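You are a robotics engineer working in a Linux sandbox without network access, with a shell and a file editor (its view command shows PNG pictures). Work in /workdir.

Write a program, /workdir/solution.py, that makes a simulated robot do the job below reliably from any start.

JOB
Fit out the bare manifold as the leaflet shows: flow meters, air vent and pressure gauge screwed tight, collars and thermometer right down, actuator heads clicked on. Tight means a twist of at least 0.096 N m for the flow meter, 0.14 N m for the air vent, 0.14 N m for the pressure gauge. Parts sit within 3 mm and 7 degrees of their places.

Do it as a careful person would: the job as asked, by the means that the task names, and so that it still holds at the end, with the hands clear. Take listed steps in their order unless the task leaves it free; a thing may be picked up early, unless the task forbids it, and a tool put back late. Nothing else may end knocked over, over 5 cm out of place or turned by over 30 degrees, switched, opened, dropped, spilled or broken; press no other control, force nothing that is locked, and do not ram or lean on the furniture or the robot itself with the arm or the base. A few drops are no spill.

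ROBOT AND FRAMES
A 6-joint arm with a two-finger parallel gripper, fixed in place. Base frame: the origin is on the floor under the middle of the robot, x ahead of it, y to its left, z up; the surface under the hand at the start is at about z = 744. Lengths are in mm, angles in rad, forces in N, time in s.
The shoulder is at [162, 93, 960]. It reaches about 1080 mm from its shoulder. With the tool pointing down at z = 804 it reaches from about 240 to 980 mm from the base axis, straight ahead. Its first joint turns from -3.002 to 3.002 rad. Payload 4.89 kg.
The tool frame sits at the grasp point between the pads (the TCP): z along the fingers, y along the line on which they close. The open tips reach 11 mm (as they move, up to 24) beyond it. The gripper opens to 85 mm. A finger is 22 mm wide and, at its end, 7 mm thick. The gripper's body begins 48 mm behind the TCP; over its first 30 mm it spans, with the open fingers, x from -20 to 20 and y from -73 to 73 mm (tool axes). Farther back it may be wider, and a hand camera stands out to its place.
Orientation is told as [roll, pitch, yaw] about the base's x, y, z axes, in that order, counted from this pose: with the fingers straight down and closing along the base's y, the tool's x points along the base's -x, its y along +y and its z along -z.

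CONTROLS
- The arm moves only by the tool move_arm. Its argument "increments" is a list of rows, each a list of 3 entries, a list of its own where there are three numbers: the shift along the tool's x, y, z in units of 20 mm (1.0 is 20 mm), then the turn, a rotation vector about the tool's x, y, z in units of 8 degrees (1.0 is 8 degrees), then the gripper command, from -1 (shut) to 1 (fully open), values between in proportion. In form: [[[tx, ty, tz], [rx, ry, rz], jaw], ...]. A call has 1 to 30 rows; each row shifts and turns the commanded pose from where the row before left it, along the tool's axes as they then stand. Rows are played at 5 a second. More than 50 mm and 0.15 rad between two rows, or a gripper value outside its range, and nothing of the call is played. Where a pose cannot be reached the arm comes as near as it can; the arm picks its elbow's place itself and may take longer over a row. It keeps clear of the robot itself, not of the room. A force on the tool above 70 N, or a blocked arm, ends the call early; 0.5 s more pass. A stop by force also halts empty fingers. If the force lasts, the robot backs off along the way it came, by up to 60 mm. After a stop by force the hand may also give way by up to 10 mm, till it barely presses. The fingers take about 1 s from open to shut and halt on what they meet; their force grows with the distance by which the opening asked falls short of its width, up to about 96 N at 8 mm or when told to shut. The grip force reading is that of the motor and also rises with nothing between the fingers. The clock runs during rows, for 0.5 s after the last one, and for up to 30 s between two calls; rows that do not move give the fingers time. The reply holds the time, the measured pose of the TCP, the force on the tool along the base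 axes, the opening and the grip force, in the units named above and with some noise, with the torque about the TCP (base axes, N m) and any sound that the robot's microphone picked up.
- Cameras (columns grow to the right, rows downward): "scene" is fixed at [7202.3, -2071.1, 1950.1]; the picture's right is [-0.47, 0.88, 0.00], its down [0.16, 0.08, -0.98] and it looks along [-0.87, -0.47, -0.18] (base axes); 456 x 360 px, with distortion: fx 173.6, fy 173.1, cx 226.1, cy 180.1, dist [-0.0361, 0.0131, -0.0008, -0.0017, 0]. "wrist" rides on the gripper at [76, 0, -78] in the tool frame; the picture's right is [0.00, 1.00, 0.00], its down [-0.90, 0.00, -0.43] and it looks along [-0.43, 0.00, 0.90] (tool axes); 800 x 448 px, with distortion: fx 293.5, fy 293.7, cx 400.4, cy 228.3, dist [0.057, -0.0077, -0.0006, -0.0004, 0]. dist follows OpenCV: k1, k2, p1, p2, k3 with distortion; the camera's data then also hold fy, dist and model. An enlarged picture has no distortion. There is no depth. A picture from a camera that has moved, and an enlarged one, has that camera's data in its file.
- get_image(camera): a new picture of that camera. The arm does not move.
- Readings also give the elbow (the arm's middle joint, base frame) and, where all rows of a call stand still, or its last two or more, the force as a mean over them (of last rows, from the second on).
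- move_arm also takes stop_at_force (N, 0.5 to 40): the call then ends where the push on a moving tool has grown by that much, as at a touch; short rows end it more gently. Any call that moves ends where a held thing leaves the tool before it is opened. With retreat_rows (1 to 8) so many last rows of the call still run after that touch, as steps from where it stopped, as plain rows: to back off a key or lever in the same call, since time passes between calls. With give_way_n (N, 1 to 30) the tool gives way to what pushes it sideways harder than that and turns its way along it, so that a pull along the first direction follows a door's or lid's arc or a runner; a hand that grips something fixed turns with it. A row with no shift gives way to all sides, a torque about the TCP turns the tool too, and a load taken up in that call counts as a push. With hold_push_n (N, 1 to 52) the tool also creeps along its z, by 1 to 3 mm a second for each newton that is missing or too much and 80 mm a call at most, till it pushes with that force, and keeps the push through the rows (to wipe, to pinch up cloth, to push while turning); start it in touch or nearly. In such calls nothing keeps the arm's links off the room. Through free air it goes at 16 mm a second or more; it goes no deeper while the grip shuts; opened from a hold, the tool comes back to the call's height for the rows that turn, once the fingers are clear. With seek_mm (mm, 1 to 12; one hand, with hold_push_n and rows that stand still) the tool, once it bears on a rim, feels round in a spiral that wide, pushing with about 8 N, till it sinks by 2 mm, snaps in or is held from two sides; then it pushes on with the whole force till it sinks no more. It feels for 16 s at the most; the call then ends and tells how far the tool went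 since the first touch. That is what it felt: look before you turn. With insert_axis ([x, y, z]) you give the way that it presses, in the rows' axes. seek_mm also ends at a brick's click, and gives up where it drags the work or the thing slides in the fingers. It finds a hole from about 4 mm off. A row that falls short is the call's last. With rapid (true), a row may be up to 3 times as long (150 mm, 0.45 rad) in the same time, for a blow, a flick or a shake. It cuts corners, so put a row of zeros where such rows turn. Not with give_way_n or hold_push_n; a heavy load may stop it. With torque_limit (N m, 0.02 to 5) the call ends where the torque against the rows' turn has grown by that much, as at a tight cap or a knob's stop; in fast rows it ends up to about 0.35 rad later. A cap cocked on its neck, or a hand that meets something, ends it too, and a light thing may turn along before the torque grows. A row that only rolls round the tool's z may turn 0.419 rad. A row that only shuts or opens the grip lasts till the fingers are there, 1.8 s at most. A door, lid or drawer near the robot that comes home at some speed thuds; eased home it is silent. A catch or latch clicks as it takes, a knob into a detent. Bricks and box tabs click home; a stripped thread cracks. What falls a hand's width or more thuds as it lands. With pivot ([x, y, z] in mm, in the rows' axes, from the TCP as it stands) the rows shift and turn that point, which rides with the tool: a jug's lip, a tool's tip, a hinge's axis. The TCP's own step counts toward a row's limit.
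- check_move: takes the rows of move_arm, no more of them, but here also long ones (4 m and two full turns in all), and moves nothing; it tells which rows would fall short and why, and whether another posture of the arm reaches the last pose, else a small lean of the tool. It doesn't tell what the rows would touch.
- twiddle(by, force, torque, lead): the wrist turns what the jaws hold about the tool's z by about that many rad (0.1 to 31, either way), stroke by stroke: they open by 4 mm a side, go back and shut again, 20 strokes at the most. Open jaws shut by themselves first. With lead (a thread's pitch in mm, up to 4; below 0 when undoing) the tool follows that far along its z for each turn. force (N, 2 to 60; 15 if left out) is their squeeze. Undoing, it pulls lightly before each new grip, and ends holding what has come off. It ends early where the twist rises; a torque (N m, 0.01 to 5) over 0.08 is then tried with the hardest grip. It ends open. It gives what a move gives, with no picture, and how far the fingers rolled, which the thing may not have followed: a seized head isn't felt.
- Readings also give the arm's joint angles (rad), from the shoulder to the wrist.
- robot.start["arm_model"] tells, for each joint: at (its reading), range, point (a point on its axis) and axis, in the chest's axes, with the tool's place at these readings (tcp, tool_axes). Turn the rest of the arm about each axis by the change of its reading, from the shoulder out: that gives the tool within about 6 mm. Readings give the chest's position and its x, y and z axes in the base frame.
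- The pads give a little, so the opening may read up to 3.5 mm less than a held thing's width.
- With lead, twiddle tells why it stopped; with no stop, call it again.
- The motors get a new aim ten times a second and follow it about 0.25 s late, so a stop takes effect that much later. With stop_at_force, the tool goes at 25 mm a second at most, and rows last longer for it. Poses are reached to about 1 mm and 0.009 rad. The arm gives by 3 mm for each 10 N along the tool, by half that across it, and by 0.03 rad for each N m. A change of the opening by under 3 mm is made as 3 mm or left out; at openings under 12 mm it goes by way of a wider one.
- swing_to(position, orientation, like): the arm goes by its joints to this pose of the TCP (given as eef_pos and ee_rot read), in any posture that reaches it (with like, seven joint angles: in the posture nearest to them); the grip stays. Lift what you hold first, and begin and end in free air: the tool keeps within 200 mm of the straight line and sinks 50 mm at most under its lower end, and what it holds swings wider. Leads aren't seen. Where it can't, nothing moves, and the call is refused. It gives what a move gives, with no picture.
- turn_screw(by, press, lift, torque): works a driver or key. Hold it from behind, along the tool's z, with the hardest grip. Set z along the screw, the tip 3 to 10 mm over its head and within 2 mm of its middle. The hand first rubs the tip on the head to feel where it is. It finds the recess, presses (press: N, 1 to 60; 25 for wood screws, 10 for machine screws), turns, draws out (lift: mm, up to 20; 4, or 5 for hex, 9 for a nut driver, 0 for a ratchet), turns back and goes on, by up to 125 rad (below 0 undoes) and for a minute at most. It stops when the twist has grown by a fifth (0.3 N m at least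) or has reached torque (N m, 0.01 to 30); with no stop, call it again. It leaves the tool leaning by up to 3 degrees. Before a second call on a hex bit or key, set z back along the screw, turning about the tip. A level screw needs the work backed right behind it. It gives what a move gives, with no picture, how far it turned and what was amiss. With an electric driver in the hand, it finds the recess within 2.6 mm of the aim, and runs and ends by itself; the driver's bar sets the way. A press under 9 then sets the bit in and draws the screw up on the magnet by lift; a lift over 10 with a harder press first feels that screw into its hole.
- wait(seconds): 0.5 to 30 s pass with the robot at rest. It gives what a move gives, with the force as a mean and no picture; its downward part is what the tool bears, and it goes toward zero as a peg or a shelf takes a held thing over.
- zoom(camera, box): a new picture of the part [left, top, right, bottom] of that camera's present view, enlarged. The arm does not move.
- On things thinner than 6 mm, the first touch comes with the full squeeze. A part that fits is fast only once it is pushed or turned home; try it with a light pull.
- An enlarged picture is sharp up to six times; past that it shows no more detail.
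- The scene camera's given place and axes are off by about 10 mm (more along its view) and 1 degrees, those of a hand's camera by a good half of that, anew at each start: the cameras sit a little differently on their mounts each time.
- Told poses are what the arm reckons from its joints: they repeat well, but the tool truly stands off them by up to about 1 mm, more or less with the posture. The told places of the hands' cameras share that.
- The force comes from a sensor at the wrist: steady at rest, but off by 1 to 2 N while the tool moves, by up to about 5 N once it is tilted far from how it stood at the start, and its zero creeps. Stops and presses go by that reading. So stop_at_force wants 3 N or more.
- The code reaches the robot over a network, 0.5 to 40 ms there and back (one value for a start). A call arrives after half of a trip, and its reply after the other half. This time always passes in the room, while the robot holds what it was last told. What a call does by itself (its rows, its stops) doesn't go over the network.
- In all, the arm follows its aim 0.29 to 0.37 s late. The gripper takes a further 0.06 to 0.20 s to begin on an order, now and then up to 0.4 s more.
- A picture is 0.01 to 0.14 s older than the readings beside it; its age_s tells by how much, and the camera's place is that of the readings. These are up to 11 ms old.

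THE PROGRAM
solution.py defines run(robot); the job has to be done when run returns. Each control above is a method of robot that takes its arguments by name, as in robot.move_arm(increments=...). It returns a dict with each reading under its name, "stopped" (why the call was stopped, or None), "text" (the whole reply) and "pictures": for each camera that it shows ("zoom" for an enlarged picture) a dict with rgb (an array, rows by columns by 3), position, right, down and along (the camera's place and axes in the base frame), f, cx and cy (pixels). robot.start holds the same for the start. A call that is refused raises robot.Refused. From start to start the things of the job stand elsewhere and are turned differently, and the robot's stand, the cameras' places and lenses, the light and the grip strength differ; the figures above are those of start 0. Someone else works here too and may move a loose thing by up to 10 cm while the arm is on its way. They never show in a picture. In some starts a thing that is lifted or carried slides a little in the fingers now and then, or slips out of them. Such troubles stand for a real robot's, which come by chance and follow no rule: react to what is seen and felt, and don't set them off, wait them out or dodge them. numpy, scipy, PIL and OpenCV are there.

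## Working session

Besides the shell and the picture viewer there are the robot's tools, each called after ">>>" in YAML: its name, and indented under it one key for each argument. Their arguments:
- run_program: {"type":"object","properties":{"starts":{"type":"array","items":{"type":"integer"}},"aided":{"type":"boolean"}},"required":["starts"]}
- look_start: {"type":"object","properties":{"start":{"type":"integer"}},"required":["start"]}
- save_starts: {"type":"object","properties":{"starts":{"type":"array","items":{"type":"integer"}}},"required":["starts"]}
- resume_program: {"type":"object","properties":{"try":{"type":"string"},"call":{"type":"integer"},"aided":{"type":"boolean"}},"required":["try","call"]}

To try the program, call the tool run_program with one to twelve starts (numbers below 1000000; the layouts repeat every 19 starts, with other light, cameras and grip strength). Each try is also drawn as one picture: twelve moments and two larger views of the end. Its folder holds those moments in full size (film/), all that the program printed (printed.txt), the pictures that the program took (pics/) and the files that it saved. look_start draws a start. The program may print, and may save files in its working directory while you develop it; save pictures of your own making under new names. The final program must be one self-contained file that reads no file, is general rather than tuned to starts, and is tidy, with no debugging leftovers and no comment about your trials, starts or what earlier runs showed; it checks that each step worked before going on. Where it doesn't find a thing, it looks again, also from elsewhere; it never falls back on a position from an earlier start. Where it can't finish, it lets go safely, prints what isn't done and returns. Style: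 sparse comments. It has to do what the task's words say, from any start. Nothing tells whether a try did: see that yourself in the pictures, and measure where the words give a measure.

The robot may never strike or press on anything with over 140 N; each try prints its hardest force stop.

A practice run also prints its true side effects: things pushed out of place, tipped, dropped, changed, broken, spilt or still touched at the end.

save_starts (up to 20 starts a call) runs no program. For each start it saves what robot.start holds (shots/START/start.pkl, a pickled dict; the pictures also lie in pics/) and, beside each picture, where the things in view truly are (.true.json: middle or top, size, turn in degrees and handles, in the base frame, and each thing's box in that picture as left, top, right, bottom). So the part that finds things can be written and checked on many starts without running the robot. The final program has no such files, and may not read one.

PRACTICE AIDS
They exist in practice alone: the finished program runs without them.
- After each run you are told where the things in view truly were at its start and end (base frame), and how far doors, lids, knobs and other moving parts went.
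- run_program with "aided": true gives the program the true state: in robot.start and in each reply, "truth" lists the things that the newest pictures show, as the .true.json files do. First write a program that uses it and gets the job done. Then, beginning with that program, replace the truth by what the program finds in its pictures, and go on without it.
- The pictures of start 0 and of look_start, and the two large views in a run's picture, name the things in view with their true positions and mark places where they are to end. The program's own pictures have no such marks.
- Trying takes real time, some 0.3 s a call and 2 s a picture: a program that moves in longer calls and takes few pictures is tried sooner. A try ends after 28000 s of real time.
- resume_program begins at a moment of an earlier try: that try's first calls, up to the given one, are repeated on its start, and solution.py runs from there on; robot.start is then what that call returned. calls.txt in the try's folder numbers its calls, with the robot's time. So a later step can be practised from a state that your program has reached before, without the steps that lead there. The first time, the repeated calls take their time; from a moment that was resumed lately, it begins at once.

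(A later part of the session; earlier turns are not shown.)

```bash
cd /workdir; ls; wc -l src/*; cat build.sh; cat src/a_head.py src/e_hand.py
```

```text
build.sh
dev
lg
pics
runs
shots
solution.py
src
src_014
src_018
start0
  103 src/a_head.py
  138 src/b_camera.py
  205 src/c_shapes.py
  183 src/d_fit.py
  247 src/e_hand.py
  110 src/f_scene.py
  189 src/g_plan.py
  482 src/h_job.py
   80 src/z_debug.py
   19 src/zz_drop.py
 1756 total
#!/bin/bash
cd /workdir; cat src/[a-y]_*.py > solution.py; [ "$1" = final ] || cat src/z_debug.py >> solution.py; [ "$1" = drop ] && cat src/zz_drop.py >> solution.py; python -m py_compile solution.py && rm -rf __pycache__ && wc -l solution.py
"""Fits out the heating manifold: flow meters, collars, vent, gauge, thermometer, heads.

Lengths are in mm. Every part is a body of revolution, placed by its foot and its axis.
"""
import re
from collections import namedtuple
from dataclasses import dataclass, replace
from functools import cached_property, lru_cache, partial
from heapq import heappop, heappush
from itertools import combinations, compress, groupby, islice, permutations, product

import cv2
import numpy as np
from scipy.optimize import least_squares
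from scipy.sparse import coo_matrix
from scipy.sparse.csgraph import connected_components
from scipy.spatial import ConvexHull
from scipy.spatial.transform import Rotation

UP = np.array([0., 0., 1.])
DEG = np.pi / 180
ROUGH_TABLE_HEIGHT = 744.


# ---------------------------------------------------------------- geometry

def length(v):
    return np.linalg.norm(v, axis=-1)


def unit(v):
    return v / (length(v)[..., None] + 1e-12)


def turn(rotvec):
    return Rotation.from_rotvec(rotvec).as_matrix()


def rotvec(matrix):
    return Rotation.from_matrix(matrix).as_rotvec()


def angle(a, b):
    return np.arccos(np.clip(unit(a) @ unit(b), -1, 1))


def bearing(v):
    return np.arctan2(v[1], v[0])


def heading(yaw, lean=np.pi / 2):
    return np.array([np.cos(yaw) * np.sin(lean), np.sin(yaw) * np.sin(lean), np.cos(lean)])


def frame(z, toward):
    """Axes with the given z and with x on the side of `toward`."""
    x = toward + [1e-6, 2e-6, 3e-6]
    x = unit(x - z * (x @ z))
    return np.array([x, np.cross(z, x), z]).T


def pointing(yaw, tilt=0.):
    """Tool axes with the fingers down, then swung by `tilt` toward `yaw`."""
    return turn(yaw * UP) @ turn([0, -tilt, 0]) @ np.diag([-1., 1., -1.])


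def lattice(middle, reach, step):
    """A level square of points."""
    line = np.arange(-reach, reach + 1e-6, step, dtype=np.float32)
    x, y = np.meshgrid(line, line)
    return np.dstack([x, y, 0 * x]) + np.float32(middle)


def ring(radius):
    return np.uint8(abs(length(lattice([0, 0, 0], int(radius) + 1, 1)) - radius) < .5)


def blur(image, sigma):
    return cv2.GaussianBlur(image, (0, 0), sigma)


def peaks(score, spacing, count, least=0.):
    """Indices of the highest local maxima."""
    top = (score >= cv2.dilate(score, np.ones((2 * spacing + 1,) * 2, np.uint8))) & (score > least)
    order = np.argsort(-score[top])[:count]
    return tuple(np.argwhere(top)[order].T)


def corners(solid):
    """Of a box that lies just inside the solid's own."""
    middle, axes, half, _ = solid
    return middle + np.array(list(product((-1, 1), repeat=3))) * (half - 2) @ axes.T


def distance(points, solids):
    """Signed distance to the nearest solid; each is (middle, axes, half size, is a cylinder)."""
    middle, axes, half, is_round = (np.array(column, np.float32) for column in zip(*solids))
    x, y, z = np.moveaxis(axes.transpose(0, 2, 1) @ (np.float32(points).T - middle[:, :, None]), 1, 0)
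    is_round = is_round[:, None]
    out = np.array([np.sqrt(x * x + is_round * y * y), abs(y) * (1 - is_round), abs(z)]) - half.T[:, :, None]
    return (np.sqrt((np.maximum(out, 0) ** 2).sum(0)) + np.minimum(out.max(0), 0)).min(0)


# ---------------------------------------------------------------- the robot

SHOULDER = np.array([60., 0., 960.])
UPPER_ARM, FOREARM, SIDE_STEP, WRIST_LINK, HAND_LENGTH = 425., 392., 134., 100., 242.
ARM_RADIUS = 62.
GIVE = np.array([.15, .15, .3])  # mm per N along the tool's axes
OPEN = 85.
# The palm, the camera, its stalk and the housing opposite, by their corners in tool axes.
HAND_BOXES = [((-13, -14, -60), (13, 14, -48)), ((65, -14, -120), (101, 14, -84)),
              ((40, -6, -128), (65, 6, -104)), ((-58, -18, -126), (-32, 18, -85))]


class Setback(Exception):
    """A step did not work out and may be tried again."""


class Impasse(Exception):
    """The job cannot go on."""


@dataclass(eq=False)
class Pose:
    place: np.ndarray
    axes: np.ndarray

    def shifted(self, shift):
        return Pose(self.place + shift, self.axes)

    def backed(self, by):
        return self.shifted(-by * self.axes[:, 2])

    def turned(self, by, about):
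        return Pose(about + turn(by) @ (self.place - about), turn(by) @ self.axes)

    def carries(self, held):
        """A body given in tool axes, in the base frame."""
        return held.moved(self.place, self.axes)

    def holds(self, body):
        """A body given in the base frame, in tool axes."""
        return body.moved(-self.place).moved(0, self.axes.T)

    def bringing(self, held, target):
        """The pose nearest to this one at which the held body coincides with the target."""
        now = self.axes @ held.axis
        axes = turn(unit(np.cross(now, target.axis + 1e-7)) * angle(now, target.axis)) @ self.axes
        return Pose(target.foot - axes @ held.foot, axes)

    def resembles(self, other):
        return length(self.place - other.place) < 25 and length(rotvec(self.axes.T @ other.axes)) < 12 * DEG

    @property
    def tilt(self):
        return angle(self.axes[:, 2], -UP)

    @cached_property
    def wrist(self):
        """The wrist's middle, the arm's sideways direction, and the fifth joint's axis."""
        middle = self.place - HAND_LENGTH * self.axes[:, 2]
        out = (middle - SHOULDER)[:2]
        side = heading(bearing(out) + np.arccos(min(1, SIDE_STEP / length(out))))
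        return middle, side, unit(np.cross(self.axes[:, 2], side))

    @property
    def roll(self):
        """The last joint's angle."""
        return np.arctan2(self.wrist[2] @ self.axes[:, 1], -self.wrist[2] @ self.axes[:, 0])

    @property
    def in_reach(self):
        middle, side, link = self.wrist
        return (215 < length(middle - WRIST_LINK * link - SIDE_STEP * side - SHOULDER) < UPPER_ARM + FOREARM - 6
                and abs(self.roll) < 2.95 and abs(side @ self.axes[:, 2]) < .9)

    def toward(self, other, share):
        """A pose on the way to the other; the last joint goes the way that its limits allow."""
        z, goal = self.axes[:, 2], other.axes[:, 2]
        pose = Pose(self.place + share * (other.place - self.place),
                    turn(unit(np.cross(z, goal)) * angle(z, goal) * share) @ self.axes)
        return pose.turned(pose.axes[:, 2] * (self.roll + share * (other.roll - self.roll) - pose.roll), pose.place)

    def way_to(self, other, stride, swing=.13):
        count = int(max(length(other.place - self.place) / stride,
                        length(rotvec(self.axes.T @ other.axes)) / swing)) + 1
        while True:
            way = [self.toward(other, (k + 1) / count) for k in range(count)]
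            if count > 99 or all(length(rotvec(a.axes.T @ b.axes)) <= swing for a, b in zip([self] + way, way)):
                return way
            count += 1 + count // 8


def tip_reach(gap):
    """How far the fingertips stand beyond the TCP at this opening."""
    return np.sqrt(57.15 ** 2 - (gap / 2 - 6) ** 2) - 33


def finger_boxes(gap):
    """Opposite corners, in tool axes, of boxes that hold the fingers and their links."""
    y, tip = gap / 2, tip_reach(gap)
    finger = np.array([[(-11, y, tip - 14), (11, y + 9, tip)],
                       [(-11, y, tip - 38), (11, y + 16, tip - 14)],
                       [(-14, y + 1, tip - 52), (14, y + 31, tip - 38)],
                       [(-20, min(y, 12), -90), (20, max(y + 31, 64), tip - 52)]])
    return np.r_[finger, finger * [1, -1, 1]]


def box_points(a, b, spacing):
    lines = [np.linspace(p, q, int(abs(q - p) / spacing) + 2) for p, q in zip(a, b)]
    points = np.array(list(product(*lines)))
    return points[((points == a) | (points == b)).any(1)]


@lru_cache(maxsize=None)
def hand_points(gap):
    """Points on the hand in tool axes, and the room that each wants."""
    y, tip, knee = gap / 2, tip_reach(gap), min(63 + gap / 6, 73)
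    # Sections of a finger: distance from its tip, inner and outer y, and the half widths at these.
    sections = np.array([(0, y, y + 7, 9, 9), (3, y, y + 7, 11, 11), (7, y, y + 13, 11, 8), (38, y, y + 22, 13, 9),
                         (48, y, y + 33, 14, 14), (63, y, min(y + 37, 76), 19, 14), (tip + 80, 12, knee, 21, 13),
                         (tip + 104, 12, 45, 15, 13)])
    points = []
    for back in (0, 3, 7, 14, 22, 30, 38, 48, 56, 66, 78, tip + 68, tip + 80, tip + 92):
        inner, outer, wide, narrow = (np.interp(back, sections[:, 0], column) for column in sections.T[1:])
        points += [(u * (wide + v * (narrow - wide)), side * (inner + v * (outer - inner)), tip - back)
                   for u, v, side in product(np.linspace(-1, 1, 4), np.linspace(0, 1, 2 + int(back / 25)), (-1, 1))
                   if abs(u) == 1 or v in (0, 1)]
    for box in HAND_BOXES:
        points += list(box_points(*box, 13))
    points += [39 * heading(a * DEG) - back * UP for a in range(0, 360, 24) for back in range(104, 215, 18)]
    return np.array(points), np.minimum(1.2 + (tip - np.array(points)[:, 2]) / 60, 4)


def arm_points(pose):
    """Points along the middle of the wrist and the forearm."""
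    middle, side, link = pose.wrist
    knee = middle - WRIST_LINK * link
    end = knee - SIDE_STEP * side
    span = length(end - SHOULDER)
    ahead = (end - SHOULDER) / span
    along = (UPPER_ARM ** 2 - FOREARM ** 2 + span ** 2) / (2 * span)
    elbow = SHOULDER + along * ahead + np.sqrt(max(UPPER_ARM ** 2 - along ** 2, 0)) * np.cross(ahead, side)
    return np.vstack([np.linspace(middle - 18 * pose.axes[:, 2], knee - 18 * link, 4),
                      np.linspace(knee, end - 15 * side, 5), np.linspace(end, elbow, 9)])


class Arm:
    """Moves the tool. Rows build on the commanded pose, so that pose is tracked as `aim`."""

    def __init__(self, robot):
        self.robot, self.reading = robot, robot.start
        self.opening, self.force_zero, self.clicked = OPEN, np.zeros(3), False
        self.anchor()

    @property
    def pose(self):
        axes = Rotation.from_euler('xyz', self.reading['ee_rot']).as_matrix() @ pointing(0)
        return Pose(np.array(self.reading['eef_pos'], float), axes)

    @property
    def gap(self):
        return self.reading['finger_gap']

    @property
    def force(self):
        return self.reading['contact_force'] - self.force_zero

    @property
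    def twist(self):
        return self.reading['torque'][2]

    def anchor(self):
        self.aim, self.checks = self.pose, 0

    def tare(self):
        self.force_zero = np.array(self.reading['contact_force'], float)

    def rest(self):
        self.reading = self.robot.wait(seconds=.5)

    def play(self, poses, **options):
        """One row for each pose; returns why the arm stopped early, if it did."""
        for k in range(0, len(poses), 30):
            rows = []
            for pose in poses[k:k + 30]:
                rows.append([((pose.place - self.aim.place) @ self.aim.axes / 20).tolist(),
                             (rotvec(self.aim.axes.T @ pose.axes) / (8 * DEG)).round(9).tolist(),
                             2 * self.opening / OPEN - 1])
                self.aim = pose
            self.reading = self.robot.move_arm(increments=rows, **options)
            self.clicked |= bool(re.search('heard:.*(snap|click)', self.reading['text']))
            if self.reading['stopped'] or 'hold_push_n' in options:
                self.anchor()
                return self.reading['stopped']
        return None

    def move(self, *stops, stride=40., roughly=False):
        """Through free air; raises unless the last stop is reached."""
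        for _ in range(2):
            way = [self.aim]
            for stop in stops:
                way += way[-1].way_to(stop, stride) + [stop]
            stopped = self.play(way[1:])
            if stopped:
                raise Setback(stopped)
            off, twist = self.pose.place - self.aim.place, rotvec(self.pose.axes @ self.aim.axes.T)
            if length(off) < 1.6 and length(twist) < .02:
                self.checks = min(self.checks + 1, 6)
                self.aim = self.aim.shifted(off / self.checks).turned(twist / self.checks, self.aim.place)
                return
            self.anchor()
            if length(off) > 20:
                break
            if roughly:
                return
            stops = stops[-1:]
        raise Setback('the arm fell short of its pose')

    def feel(self, goal, force, stride=4.):
        """Slowly to the goal; tells whether something was touched on the way."""
        return bool(self.play(self.aim.way_to(goal, stride) + [goal], stop_at_force=force))

    def bear_down(self, force):
        """One step toward pressing straight down with this force and with none to the sides."""
        step = self.aim.axes @ (GIVE * ((self.force - force * UP) @ self.aim.axes))
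        goal = self.aim.shifted(step)
        self.play(self.aim.way_to(goal, 2.5) + [goal])

    def roll(self, by, pace, lead=0., **options):
        start = self.aim
        angles = np.linspace(0, by, int(abs(by) / pace) + 2)[1:]
        return self.play([start.turned(a * start.axes[:, 2], start.place).backed(-lead * a / (2 * np.pi))
                          for a in angles], **options)

    def grip(self, opening):
        self.opening = float(np.clip(opening, 0, OPEN))
        self.play([self.aim])

    def can_follow(self, *stops):
        """Asks the robot, which knows its own body, whether it gets through these poses."""
        way = [self.aim]
        for stop in stops:
            way += way[-1].way_to(stop, 250, .7)
        rows = [[((b.place - a.place) @ a.axes / 20).tolist(), (rotvec(a.axes.T @ b.axes) / (8 * DEG)).tolist(),
                 2 * self.opening / OPEN - 1] for a, b in zip(way, way[1:])]
        return len(rows) <= 30 and not self.robot.check_move(increments=rows).get('would fall short')
```

```bash
cd /workdir; cat src/g_plan.py
```

```text
# ---------------------------------------------------------------- planning

# The tool's pose at a part, the part in tool axes, its width between the pads, and the opening to come with.
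Grasp = namedtuple('Grasp', 'pose held width opening')


@lru_cache(maxsize=None)
def holds(shape, scale):
    """Ways to hold a part across its axis, as (cost, the part in tool axes); those from above come first."""
    kind = KINDS[shape]
    low, high = scale * np.array(kind.grip)
    tip = tip_reach(2 * shape.radius * scale)
    found = [(.3 * k, Body(shape, UP * (tip + scale * height), -UP, scale)) for k, height in enumerate(kind.tips)]
    for slant, side in product((20, 30, 40, 45, 50, 60, 75, 90, 110, 130, 135), (-1, 1)):
        axis = heading(0, (180 - side * slant) * DEG)
        for across, depth in ((0, 15), (0, 10), (0, 6.5), (3.5, 7), (6, 5), (6.5, 4), (-3, 8), (-5, 6)):
            middle = np.array([across * np.sign(axis[0] * axis[2]), 0, tip - depth])
            line = middle + np.arange(low - high, high - low)[:, None] / 2 * axis
            contact = ((abs(line[:, 0]) < 9) & (line[:, 2] < tip - 2)).sum() / 2
            found.append(((slant / 45) ** 2 + 4 / contact + abs(across) / 20,
                          Body(shape, middle - axis * (low + high) / 2, axis, scale)))
    return found


def spins(held, target, count=24):
    """Tool poses in reach, all round the target's axis, at which the held part is on the target."""
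    base = frame(target.axis, UP if abs(target.axis[2]) < .999 else target.foot)
    for spin in np.linspace(0, 2 * np.pi, count, endpoint=False):
        axes = base @ turn(spin * UP) @ frame(held.axis, UP if held.axis[2] > -.999 else heading(0)).T
        if axes[2, 2] < -np.cos(62 * DEG):
            pose = Pose(target.foot - axes @ held.foot, axes)
            if pose.in_reach:
                yield pose


def strain(pose):
    return .8 * (pose.tilt / (45 * DEG)) ** 2 + .04 * pose.roll ** 2 + 3 * pose.axes[2, 1] ** 2


def cheapest(options, room):
    """Yields the (cost, option) pairs' options in order, with little room counted as a cost and none as a bar."""
    ready = []
    for cost, option in sorted(options, key=lambda pair: pair[0]) + [(np.inf, None)]:
        ready.sort(key=lambda pair: -pair[0])
        while ready and ready[-1][0] <= cost:
            yield ready.pop()[1]
        spare = room(option) if option else 0
        if spare > 0:
            ready.append((cost + .08 * max(8 - spare, 0), option))


class Planner:
    HOVER = 55.

    def __init__(self, arm, scene):
        self.arm, self.scene, self.tried = arm, scene, []

    def room(self, poses, gap, held=None, skip=None):
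        """The least spare room between the robot, with what it holds, and the things on the table."""
        solids, least = self.scene.solids(skip), np.inf
        middles, sizes = np.array([s[0] for s in solids]), np.array([length(s[2]) for s in solids])
        hand, wanted = hand_points(round(gap))
        if held:
            hand, wanted = np.r_[hand, held.skin], np.r_[wanted, np.full(len(held.skin), -2)]
        for pose in poses:
            if not pose.in_reach:
                return -1
            points = pose.place + hand @ pose.axes.T
            least = min(least, 4 * (points[:, 2] - wanted - self.scene.table).min())
            if least > 0:
                near = [solids[0], *compress(solids, length(middles - pose.backed(90).place) < sizes + 150)]
                least = min(least, (distance(points, near) - wanted).min(),
                            distance(arm_points(pose), solids).min() - ARM_RADIUS)
            if least <= 0:
                break
        return least

    def ways(self, goal, held):
        """Stops on ways to the goal that keep clear of everything, the lowest first."""
        start, gap = self.arm.aim, self.arm.gap if held else self.arm.opening
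        wanted = min(18, self.room([start], gap, held) - 1, self.room([goal], gap, held) - 1)
        front = self.scene.at(0, -130, 0)
        for height, detour in product(self.scene.table + np.array([0, 140, 190, 240, 290, 360]), (False, True)):
            a, b = (p.shifted(UP * max(height - p.place[2], 0)) for p in (start, goal))
            middle = a.toward(b, .5)
            stops = [a, Pose(np.r_[front[:2], middle.place[2]], middle.axes), b] if detour else [a, b]
            stops = [p for p in stops if min(length(p.place - start.place), length(p.place - goal.place)) > 1] + [goal]
            way = (p for a, b in zip([start] + stops, stops) for p in a.way_to(b, 25, .25))
            if all(self.room([p], gap, held) > max(wanted, 0)
                   or (wanted < 0 and length(p.place[:2] - start.place[:2]) < 1) for p in way):
                yield stops

    def route(self, goal, held=None, onward=()):
        """A clear way that the arm can follow, and then go onward from; None if there is none."""
        return next((stops for stops in islice(self.ways(goal, held), 4) if self.arm.can_follow(*stops, *onward)), None)

    def placings(self, held, target, gap, skip=None):
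        """Poses that put the held part on the target, with room to come down and to draw back."""
        def room(pose):
            return self.room([pose, pose.backed(30), pose.shifted(25 * UP), pose.shifted(70 * UP)], gap, skip=skip)
        return cheapest([(strain(pose), pose) for pose in spins(held, target)], room)

    def room_to_take(self, body, grasp):
        pose, held, width, opening = grasp
        spare = self.room([pose, pose.backed(20), pose.backed(self.HOVER)], opening, skip=body)
        if spare <= 0 or distance(hand_points(round(opening))[0], held.solids).min() < 1:
            return 0
        return min(spare, self.room([pose], width, skip=body))

    def grasps(self, body, target):
        """Grasps across the part's axis; those from which it can go straight to the target cost less."""
        for cost, held in holds(body.shape, body.scale):
            poses = list(spins(held, body))
            if poses and not any(self.placings(held, target, body.width + 6, body)):
                cost += 2
            for pose, (spare, dearer) in product(poses, ((16, 0), (8, .25))):
                yield cost + strain(pose) + dearer, Grasp(pose, held, body.width, body.width + spare)

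    @staticmethod
    def snatches(body):
        """Any way at all of getting the pads round some piece of a part that lies in a tight spot."""
        spots = [body.waist] + [body.at(height) for height in np.arange(5, body.shape.height, 12)]
        for yaw, tilt, roll in product(range(0, 360, 20), (5, 15, 25, 36, 48, 60), range(0, 360, 15)):
            axes = pointing(yaw * DEG, tilt * DEG) @ turn(roll * DEG * UP)
            if abs(axes[2, 1]) > .3 or not Pose(body.waist, axes).in_reach:
                continue
            cost = strain(Pose(body.waist, axes)) + 2 * abs(np.sin(2 * angle(body.axis, axes[:, 1])))
            for spot, depth in product(spots, (2, 8)):
                x, y, z = ((body.skin - spot) @ axes).T
                y = y[(abs(x) < 12) & (z < depth + 1)]
                width = np.ptp(y) if len(y) else 0
                if width > 5.5:
                    pose = Pose(spot + axes[:, 1] * (y.min() + width / 2), axes).backed(tip_reach(width) - depth)
                    grasp = Grasp(pose, pose.holds(body), width, width + 8)
                    yield cost + length(spot - body.waist) / 30 - depth / 10, grasp

    def way_out(self, body, grasp):
        """Small shifts and turns that work the part free, and then a lift; None if none are found."""
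        pose, held, width, _ = grasp
        start, steps = (0,) * 5, np.r_[np.eye(5), -np.eye(5)]
        ways, queue = {start: [pose]}, [(0, start)]
        while queue and len(ways) < 700:
            at = heappop(queue)[1]
            if self.room((ways[at][-1].shifted(rise * UP) for rise in range(30, 91, 15)), width, held, body) > 0:
                return ways[at][1:] + [ways[at][-1].shifted(40 * UP)]
            for to in set(map(tuple, at + steps)) - set(ways):
                swing = 8 * DEG * (to[3] * UP + to[4] * pose.axes[:, 1])
                there = pose.turned(swing, pose.place).shifted(6 * self.scene.axes @ to[:3])
                ways[to] = ways[at] + [there]
                if self.room([there], width, held, body) > 0:
                    covered = self.scene.hidden(there.carries(held), body.middle + 1e4 * UP)
                    heappush(queue, (len(ways[to]) - 1.5 * to[2] + 40 * covered, to))
        return None

    def reach_for(self, body, grasps):
        """The best grasp not yet tried that the arm can get to, with the ways there and out; else None."""
        def untried(grasp):
            return not any(map(grasp.pose.resembles, self.tried))
        for grasp in islice(filter(untried, cheapest(grasps, partial(self.room_to_take, body))), 30):
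            self.tried.append(grasp.pose)
            way_out = self.way_out(body, grasp)
            stops = way_out and self.route(grasp.pose.backed(self.HOVER), onward=[grasp.pose, way_out[-1]])
            if stops:
                return grasp, stops, way_out
        return None

    def lay_downs(self, held, spots):
        """Poses for putting the held part on a free spot of the table."""
        options, shape = [], held.shape
        for (i, spot), (k, lean) in product(enumerate(spots), enumerate(np.array(KINDS[shape].lays) * DEG)):
            for yaw in np.arange(0, 360, 30) * DEG if lean else [0]:
                axis = heading(bearing(-spot) + yaw, lean)
                foot = np.r_[(spot - axis * shape.height / 2)[:2], self.scene.table - shape.lowest(lean) * held.scale]
                options += [(.1 * i + 1.5 * k + 2 * (np.cos(yaw) < -.1) + strain(pose), pose)
                            for pose in spins(held, Body(shape, foot, axis, held.scale))]
        gap = min(self.arm.gap + 12, OPEN)
        return cheapest(options, lambda p: self.room([p, p.backed(40), p.shifted(40 * UP)], gap))

    def sweep(self, pose, gap):
        """The first pose and the angle of the longest free turn about the tool's own axis."""
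        step = 10 * DEG
        poses = [pose.turned(pose.axes[:, 2] * (k * step - pose.roll), pose.place) for k in range(-16, 17)]
        runs = [list(run) for free, run in groupby(poses, lambda p: self.room([p], gap) > 2) if free]
        if not runs or len(max(runs, key=len)) < 4:
            raise Setback('no room to turn the part')
        run = max(runs, key=len)
        return run[0], (len(run) - 1) * step
```

```bash
cd /workdir; cat src/h_job.py
```

```text
# ---------------------------------------------------------------- the job

class Fitter:
    def __init__(self, robot):
        self.robot, self.arm, self.camera = robot, Arm(robot), Camera()
        self.scene = self.planner = self.held = self.lost_at = None
        self.first_picture, self.first_pose = robot.start['pictures']['wrist'], self.arm.pose
        self.eye = (self.first_picture['position'] - self.first_pose.place) @ self.first_pose.axes
        self.overviews, self.bare_spots = [], []

    # ------------------------------------------------------------ looking

    def view(self, picture, screens):
        pose = self.arm.pose
        fingers = np.array([list(product(*box.T)) for box in finger_boxes(self.arm.gap)])
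        return View(picture, self.camera, np.array([*pose.place + fingers @ pose.axes.T, *screens]))

    def look(self, screens=()):
        self.arm.rest()
        return self.view(self.robot.get_image(camera='wrist')['pictures']['wrist'], screens)

    def zoom(self, point, radius, screens=()):
        self.arm.rest()
        pose, first = self.arm.pose, View(self.first_picture, self.camera, None)
        point = self.first_pose.place + self.first_pose.axes @ ((point - pose.place) @ pose.axes)
        size = np.array(first.rgb.shape[1::-1])
        half = size * min(radius * first.focal[0] / length(point - first.place) / size[1], .5)
        middle = np.clip(first.project(point), half, size - half)
        box = np.r_[middle - half, middle + half].round().astype(int).tolist()
        return self.view(self.robot.zoom(camera='wrist', box=box)['pictures']['zoom'], screens)

    def eye_at(self, pose):
        return pose.place + pose.axes @ self.eye

    def hidden(self, body, pose):
        return self.scene.hidden(body, self.eye_at(pose))

    def vantage(self, point, away, yaw, tilt):
        """A pose that shows the point clear of the fingers; yaw counts from facing away from the base."""
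        axes = pointing(bearing(point - SHOULDER) + yaw * DEG, tilt * DEG)
        return Pose(point - axes @ (away * heading(np.pi, 11 * DEG) + self.eye), axes)

    def go(self, *choices):
        """Goes to the first of these poses that there is a clear way to; tells whether there was one."""
        for goal in choices:
            if self.planner:
                clear = self.planner.room([goal], self.arm.gap, self.held) > 10
                stops = clear and self.planner.route(goal, self.held)
            else:
                stops = goal.in_reach and self.arm.can_follow(goal) and [goal]
            if stops:
                self.arm.move(*stops, roughly=True)
                return True
        return False

    def look_round(self, point, away, angles=((-55, 10), (0, -18), (55, 10)), screens=()):
        return [self.look(screens) for yaw, tilt in angles
                if self.go(*(self.vantage(point, away + more, yaw, tilt + lean)
                             for more, lean in ((0, 0), (60, 0), (30, 12), (30, -12), (60, 25))))]

    def sightings(self):
        """Yields rough finds of the manifold, going on to wherever the most brass and wood shows."""
        grid = lattice([300, 0, ROUGH_TABLE_HEIGHT + 40], 700, 20)
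        untried = (abs(length(grid[..., :2]) - 570) < 130) & (grid[..., 0] > 150)
        yellow, spot = np.zeros(untried.shape, np.float32), self.arm.pose.place
        while untried.any():
            if self.go(Pose(np.r_[spot[:2], ROUGH_TABLE_HEIGHT + 390], pointing(bearing(spot)))):
                view = self.look()
                mouths, score = find_manifold([view], spot, 500, [ROUGH_TABLE_HEIGHT])
                if score > .25:
                    yield mouths
                pixels = view.project(grid)
                red, green, blue = cv2.split(np.exp(view.tones(pixels)))
                yellow = np.maximum(yellow, (np.minimum(red, green) - blue) * view.shows(pixels))
            untried &= length((grid - spot)[..., :2]) > 170
            promise = np.where(untried, blur(yellow, 3) - length(grid - spot) / 300, -np.inf)
            spot = grid.reshape(-1, 3)[promise.argmax()].astype(float)

    def survey(self):
        """Finds the manifold, calibrates the camera on the way, and lists the loose parts."""
        for mouths in self.sightings():
            rough = Scene(mouths)
            middle = rough.at(0, -45, 100)
            ends = sorted((rough.at(x, -45, 0) for x in (-310, 330)), key=lambda p: length(p - self.arm.pose.place))
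            views, close = self.look_round(ends[0], 440), []
            views += self.look_round(rough.at(0, -45, 0), 460, ((35, 0), (0, 20), (-35, 0)))
            for yaw, tilt in ((-60, 20), (0, -20), (60, 20)):
                if self.go(self.vantage(middle, 310, yaw, tilt), self.vantage(middle, 310, yaw, tilt / 2)):
                    views.append(self.look())
                    close.append(self.zoom(middle, 115))
            views += self.look_round(ends[1], 440, ((55, 10), (0, -18), (-55, 10)))
            self.camera.balance(views)
            points = self.camera.calibrate(views)
            mouths, score = find_manifold(best_views(views, middle, 5), middle, 220,
                                          ROUGH_TABLE_HEIGHT + np.arange(-36, 37, 4))
            if score > .3:
                self.scene = Scene(fit(mouths, close, (2, 1.5, 1), (5, 5, 5, 0, 0, .05, .03)))
                self.scene.find_stand(points)
                self.planner, self.overviews = Planner(self.arm, self.scene), views
                self.scene.admit([body for shape, end in product(KINDS, ends) for body in
                                  find_parts(shape, views, self.scene, end, 340, not KINDS[shape].twist)])
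                self.bare_spots = [b.middle for b in self.scene.loose]
                return
        raise Impasse('the manifold is nowhere to be seen')

    def search(self, shape, point, reach=240):
        """Looks afresh at the surroundings of the point, for this part above all."""
        point = np.r_[point[:2], self.scene.table]
        self.arm.grip(OPEN)
        views = self.look_round(point, 370, ((-60, 12), (0, -20), (60, 12), (0, 12), (0, 42)), self.scene.screens())
        if len(views) < 2:
            return
        self.overviews = views + [v for v in self.overviews if length((v.place - point)[:2]) > 250][:9]
        before = self.scene.loose
        self.scene.loose = [b for b in before if length(b.middle - point) > reach - 50]
        self.scene.admit([body for other in KINDS if self.scene.lacking(other) for body in
                          find_parts(other, views, self.scene, point, reach, other is shape or not KINDS[other].twist)])
        self.scene.admit([b for b in before if b.shape is not shape])

    def screens_for(self, body):
        return self.scene.screens() if body.middle[2] < self.scene.table + 60 and self.scene.over_board(body) else ()

    def close_looks(self, body):
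        """Enlarged pictures from two sides, taken where the pipework hides the least."""
        close = []
        for side, tilt in ((-1, 12), (1, -2)):
            poses = [self.vantage(body.middle, away, side * yaw, tilt + lean)
                     for yaw, lean, away in product((35, 10, 65), (0, 12, -15, 28, -28, 42), (240, 310))]
            if self.go(*sorted(poses, key=lambda pose: round(4 * self.hidden(body, pose)))):
                close.append(self.zoom(body.middle, 60, self.screens_for(body)))
        if not close:
            raise Setback('no place to look at the part from')
        return close

    def inspect(self, body):
        """The body as two close looks show it, with those looks; None if it is not there."""
        close = self.close_looks(body)
        guesses = [body] + rest_guesses(body, close, self.scene)
        views = close + best_views(self.overviews, body.middle, 3)
        best = max((settle(g, views, (4, 3, 2, 1.5, 1), close) for g in guesses), key=lambda b: b.score)
        return (best if best.score > .25 else None), close

    def locate(self, shape):
        """A loose part of this shape, seen from close by."""
        places = [self.scene.at(x, y, 0) for x, y in
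                  ((330, -60), (-330, -40), (0, -110), (380, 170), (520, -60), (0, 60), (-380, 170))]
        if shape in (METER, COLLAR):
            places.insert(0, places.pop(1))
        if self.lost_at is not None:
            self.search(shape, self.lost_at)
            self.lost_at = None
        for _ in range(len(places) + 4):
            known = [b for b in self.scene.loose if b.shape is shape]
            if known:
                old = max(known, key=lambda b: distance(b.skin, self.scene.solids(b)).min())
                body, close = self.inspect(old)
                self.scene.loose.remove(old)
                if body:
                    self.scene.loose.append(body)
                    return body, close
                self.search(shape, old.middle)
                self.scene.loose = [b for b in self.scene.loose
                                    if b.shape is not shape or length(b.middle - old.middle) > 4]
            elif places:
                self.search(shape, places.pop(0))
        raise Impasse('the part is nowhere to be seen')

    # ------------------------------------------------------------ handling

    @property
    def holding(self):
        return bool(self.held) and self.arm.gap > self.arm.opening + 3

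    def check_hold(self):
        if not self.holding:
            raise Setback('the part has left the fingers')

    def take(self, held):
        self.arm.grip(0)
        self.held = held
        self.check_hold()

    def pick(self, body, close, target):
        """Takes the part up, after a last look from just before it; tells whether the hold is a proper one."""
        proper = self.planner.reach_for(body, self.planner.grasps(body, target))
        plan = proper or self.planner.reach_for(body, self.planner.snatches(body))
        if not plan:
            self.planner.tried.clear()
            raise Setback('the part cannot be reached')
        (planned, held, _, self.arm.opening), stops, way_out = plan
        self.arm.move(*stops)
        pose = planned
        if self.hidden(body, self.arm.pose) < .3:
            view = self.zoom(body.middle, 50, self.screens_for(body))
            fresh = settle(body, close + [view], (2, 1.5, 1), [view])
            moved = length(fresh.middle - body.middle) > 3 or angle(fresh.axis, body.axis) > 10 * DEG
            if moved or fresh.score < min(.2, body.score / 2):
                raise Setback('the part is no longer where it was')
            pose = pose.bringing(held, fresh)
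        if self.arm.feel(pose, 7) and length(self.arm.pose.place - pose.place) > 2.5:
            raise Setback('the fingers met something')
        self.take(held)
        self.scene.loose.remove(body)
        self.arm.move(*(Pose(p.place + pose.place - planned.place, p.axes @ planned.axes.T @ pose.axes)
                        for p in way_out), stride=10, roughly=True)
        return bool(proper)

    def look_at_held(self):
        """Measures how the part now sits in the fingers; tells whether it has slid."""
        middle = self.arm.pose.carries(self.held).middle
        view = self.zoom(middle, 55, self.scene.screens_before(middle, self.eye_at(self.arm.pose)))
        self.check_hold()
        pose = self.arm.pose
        seen = find_in_hand(pose.carries(self.held), view, pose.axes)
        if seen.score < .2:
            raise Setback('the part is not seen between the fingers')
        seen = pose.holds(seen)
        slid = length(seen.foot - self.held.foot) > 1.8 or angle(seen.axis, self.held.axis) > 3 * DEG
        if slid:
            self.held = seen
        return slid

    def ease(self):
        for _ in range(4):
            if length(self.arm.force) > 7:
                self.arm.bear_down(2)

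    def let_go(self, spare):
        """Opens the fingers by this much and draws them back, or back and up where the arm's reach ends."""
        arm = self.arm
        arm.grip(max(arm.gap + spare, arm.opening))
        self.held = None
        arm.anchor()
        for back in (65, 30, 0):
            stops = arm.aim.backed(back), arm.aim.backed(back).shifted((65 - back) * UP)
            if stops[-1].in_reach and arm.can_follow(*stops):
                arm.move(*stops, stride=14, roughly=True)
                return

    def lay_down(self):
        """Puts the held part on the freest spot among those where the table is known to be."""
        scene = self.scene
        known = np.array(self.bare_spots + [scene.at(x, y, 0) for x in (-172, 172) for y in (-148, 54)])
        grid = lattice(scene.origin + 15 * UP, 600, 10)
        free = np.minimum(distance(grid.reshape(-1, 3), scene.solids()).reshape(grid.shape[:2]), 75)
        inside = -(ConvexHull(known[:, :2]).equations @ np.dstack([grid[..., :2], 1 + 0 * free])[..., None]).max((2, 3))
        merit = np.float32((free + np.minimum(inside, 30) / 2 - abs(length(grid[..., :2]) - 660) / 15 + 50)
                           * (inside > 0) * (free > 35))
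        for pose in islice(self.planner.lay_downs(self.held, grid[peaks(merit, 3, 4)].astype(float)), 20):
            stops = self.planner.route(pose.shifted(25 * UP), self.held, [pose])
            if stops:
                self.arm.move(*stops, stride=30)
                self.arm.feel(pose.shifted(-2 * UP), 4, 2)
                scene.loose.append(pose.carries(self.held))
                self.let_go(12)
                return
        raise Setback('no free spot to put the part down')

    def bring(self, target, mouth):
        """Carries the held part to just above its place; tells whether it is held fit for that."""
        lift = mouth.foot[2] - target.foot[2] + 14 + (66 * target.scale if target.shape is COLLAR else 0)
        for _ in range(4):
            self.check_hold()
            for pose in islice(self.planner.placings(self.held, target, target.width + 6), 8):
                if KINDS[target.shape].twist and pose.tilt < 4 * DEG:
                    pose = self.planner.sweep(pose, target.width + 8)[0].bringing(self.held, target)
                stops = self.planner.route(pose.shifted(lift * UP), self.held, [pose])
                if stops:
                    break
            else:
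                return False
            self.arm.move(*stops, stride=30)
            if not self.look_at_held():
                break
        return True

    # ------------------------------------------------------------ fitting

    def height_over(self, target):
        return self.arm.pose.carries(self.held).foot[2] - target.foot[2]

    def enter(self, target, mouth):
        """Lowers the held part until it has found its way in."""
        arm = self.arm
        arm.tare()
        goal = arm.aim.bringing(self.held, target)
        entered = mouth.foot[2] - target.foot[2] - KINDS[target.shape].entry
        if self.height_over(target) > 45:
            arm.feel(goal.shifted(16 * UP), 5, 4)
        for spiral in (2, 4, 4):
            arm.feel(goal.shifted(-1.5 * UP), 5, 1.8)
            for _ in range(2):
                if self.height_over(target) > entered - 1:
                    arm.bear_down(10)
            self.check_hold()
            before, guided = arm.pose.place, False
            if self.height_over(target) > entered:
                felt = arm.play([arm.aim] * 4, hold_push_n=9, seek_mm=spiral, insert_axis=(-arm.aim.axes[2]).tolist())
                guided = 'two sides' in str(felt) and length((arm.pose.place - before)[:2]) < 2.5
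                self.check_hold()
            if self.height_over(target) < entered + guided:
                return
            goal = arm.aim.shifted(-UP * self.height_over(target))
        raise Setback('the part does not go in')

    def stroke(self, span, free, twist):
        """Turns by up to `span`, briskly for the first `free` of it; returns the twist at the end."""
        arm = self.arm
        idle, end = arm.twist, arm.aim.roll + span
        stopped = free > 0 and arm.roll(min(free, span), .4, LEAD, torque_limit=1.2 * twist)
        if not stopped and free < span:
            arm.roll(end - arm.aim.roll, .12, LEAD, torque_limit=1.2 * twist)
        for _ in range(10):
            if arm.twist - idle < 2 * twist and arm.aim.roll < end - .03:
                arm.roll(.05, .1)
        return arm.twist - idle

    def screw_in(self, target, height):
        """Turns the part stroke by stroke until it takes well over the twist that it needs."""
        arm, kind, opening = self.arm, KINDS[target.shape], target.width + 8
        turned, free, took = 0., (height - .8) * 2 * np.pi / LEAD, [0.]
        while turned < 40:
            held = holds(target.shape, target.scale)[0 if turned < 22 else len(kind.tips) - 1][1]
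            seated = Pose(target.foot, pointing(bearing(target.foot))).bringing(held, target)
            start, span = self.planner.sweep(seated, opening)
            start = start.shifted(max(height - LEAD * turned / (2 * np.pi), 0) * UP)
            if self.held:
                self.ease()
            arm.grip(opening)
            if self.held and arm.aim.tilt < 4 * DEG:
                arm.roll(start.roll - arm.aim.roll, .4)
            else:
                if self.held:
                    self.let_go(0)
                self.hover(start.shifted(70 * UP), target.moved(height * UP))
            arm.move(start, stride=10)
            self.take(held)
            arm.tare()
            took.append(self.stroke(span, min(free, 14.5) - turned, kind.twist))
            turned += max(arm.pose.roll - start.roll, .5)
            if took[-1] > 2 * kind.twist or min(took[-2:]) > 1.4 * kind.twist:
                return True
        return False

    def push_home(self, target):
        """Presses the held part down as hard as the grip bears, until it is home."""
        self.arm.tare()
        for force in (12, 26, 34, 41, 47, 52):
            self.arm.bear_down(min(force, .8 * self.arm.reading['grasp_force']))
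            self.check_hold()
            if force > 25 and (self.arm.clicked or self.height_over(target) < (-2.5 if target.shape is HEAD else 1.5)):
                return

    def hover(self, pose, beneath):
        """Goes to the pose, minding the part beneath it."""
        self.scene.fitted.append(beneath)
        stops = self.planner.route(pose)
        self.scene.fitted.remove(beneath)
        if not stops:
            raise Setback('no way to the part')
        self.arm.move(*stops)

    def come_over(self, held, body, gap):
        """Returns the pose for holding a part on the manifold that way, having gone above it."""
        self.arm.grip(gap)
        for pose in self.planner.placings(held, body, gap):
            self.hover(pose.shifted(70 * UP), body)
            return pose
        raise Setback('no room at the part')

    def press_head(self, target, height):
        """Presses a head that stands on its valve with the fingertips until it clicks."""
        radius, shoulder = target.scale * np.array(HEAD_SHOULDER)
        pressed = Body(HEAD, UP * (tip_reach(2 * radius) + shoulder), -UP, target.scale)
        pose = self.come_over(pressed, target.moved(height * UP), 2 * radius)
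        self.arm.tare()
        self.arm.move(pose.shifted(8 * UP), stride=12)
        self.arm.feel(pose.shifted(-(height + 3) * UP), 5, 1.8)
        for force in (12, 20, 28, 34, 40, 45, 50, 54, 58, 60):
            self.arm.bear_down(force)
            if (self.arm.clicked and force > 25) or self.arm.pose.place[2] < pose.place[2] - height - 4:
                return

    def seen_over(self, target, views):
        """How far above its seat the views show the part; None if it is not on its mouth."""
        shifts = np.arange(-3, 14, .5)[:, None] * UP
        body = target.moved(shifts[np.prod(agreement([target], views, shifts)[:2], 0).argmax()])
        body = fit([body], views, (1.5, 1), (.3, .3, 4, 0, 0, 0, 0))[0]
        return body.foot[2] - target.foot[2] if np.prod(agreement([body], views)[:2]) > .2 else None

    def finish(self, target, mouth, height):
        """Makes fast a part that has entered its mouth, and lets go; tells whether that worked."""
        fast = True
        if KINDS[target.shape].twist:
            fast = self.screw_in(target, height)
        elif target.shape is HEAD and not self.held:
            self.press_head(target, height)
        else:
            if not self.held:
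                held = holds(target.shape, target.scale)[0][1]
                self.arm.feel(self.come_over(held, target.moved(height * UP), target.width + 10), 7)
                self.take(held)
                self.enter(target, mouth)
            self.push_home(target)
            fast = self.arm.clicked or target.shape is not HEAD
        self.ease()
        self.let_go(7)
        return fast

    def recover(self, target, entered):
        """Gets the hand clear after a setback; returns the part's height if it is on its mouth."""
        self.arm.anchor()
        if self.holding and not entered:
            self.arm.move(self.arm.aim.shifted(25 * UP), stride=8)
            return None
        if self.held:
            self.lost_at = self.arm.pose.place
        near = length((self.arm.pose.place - target.foot)[:2]) < 60
        if self.held or self.arm.pose.place[2] < self.scene.table + 190:
            self.let_go(8 if self.held else 0)
        return self.seen_over(target, self.close_looks(target)) if near or entered else None

    def fit_part(self, shape, index):
        """Fits one part, starting afresh after each setback."""
        target, mouth = self.scene.seat(shape, index), self.scene.mouths[index]
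        height, trouble, chances = None, None, 0
        self.arm.clicked, self.lost_at = False, None
        for _ in range(12):
            try:
                if trouble:
                    height, trouble = self.recover(target, height is not None), None
                if height is None:
                    if not self.held:
                        chances = 2 if self.pick(*self.locate(shape), target) else 0
                    chances -= 1
                    if chances < 0 or not self.bring(target, mouth):
                        self.lay_down()
                        continue
                    self.enter(target, mouth)
                    height = self.height_over(target)
                fast = self.finish(target, mouth, height)
                height = self.seen_over(target, [self.zoom(target.middle, 55)])
                if height is None or (fast and height > 2):
                    height = self.seen_over(target, self.close_looks(target))
                if height is None:
                    self.lost_at = target.foot
                elif fast and height < 2.2:
                    self.scene.fitted.append(target)
                    return
            except (Setback, self.robot.Refused) as setback:
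                trouble = setback
        raise Impasse(trouble or 'the part does not sit right')

    def withdraw(self):
        """Puts down whatever is still held and takes the hand up and away."""
        if self.holding:
            try:
                self.lay_down()
            except Setback:
                self.arm.anchor()
                self.arm.feel(Pose(np.r_[self.arm.aim.place[:2], self.scene.table], self.arm.aim.axes), 4)
                self.let_go(10)
        place = self.arm.aim.place
        self.go(*(Pose(np.r_[spot[:2], self.scene.table + 320], pointing(bearing(spot)))
                  for spot in (place, self.scene.at(0, -130, 0))))


def run(robot):
    fitter = Fitter(robot)
    steps = [(shape, index) for shape, kind in KINDS.items() for index in kind.mouths]
    try:
        try:
            fitter.survey()
            while steps:
                fitter.fit_part(*steps[0])
                steps.pop(0)
        finally:
            if fitter.planner:
                fitter.withdraw()
    except (Setback, Impasse, robot.Refused) as reason:
        print('Stopped:', reason)
    print('Not done: ' + ', '.join(KINDS[shape].name for shape, _ in steps) if steps else 'The manifold is fitted out.')
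```

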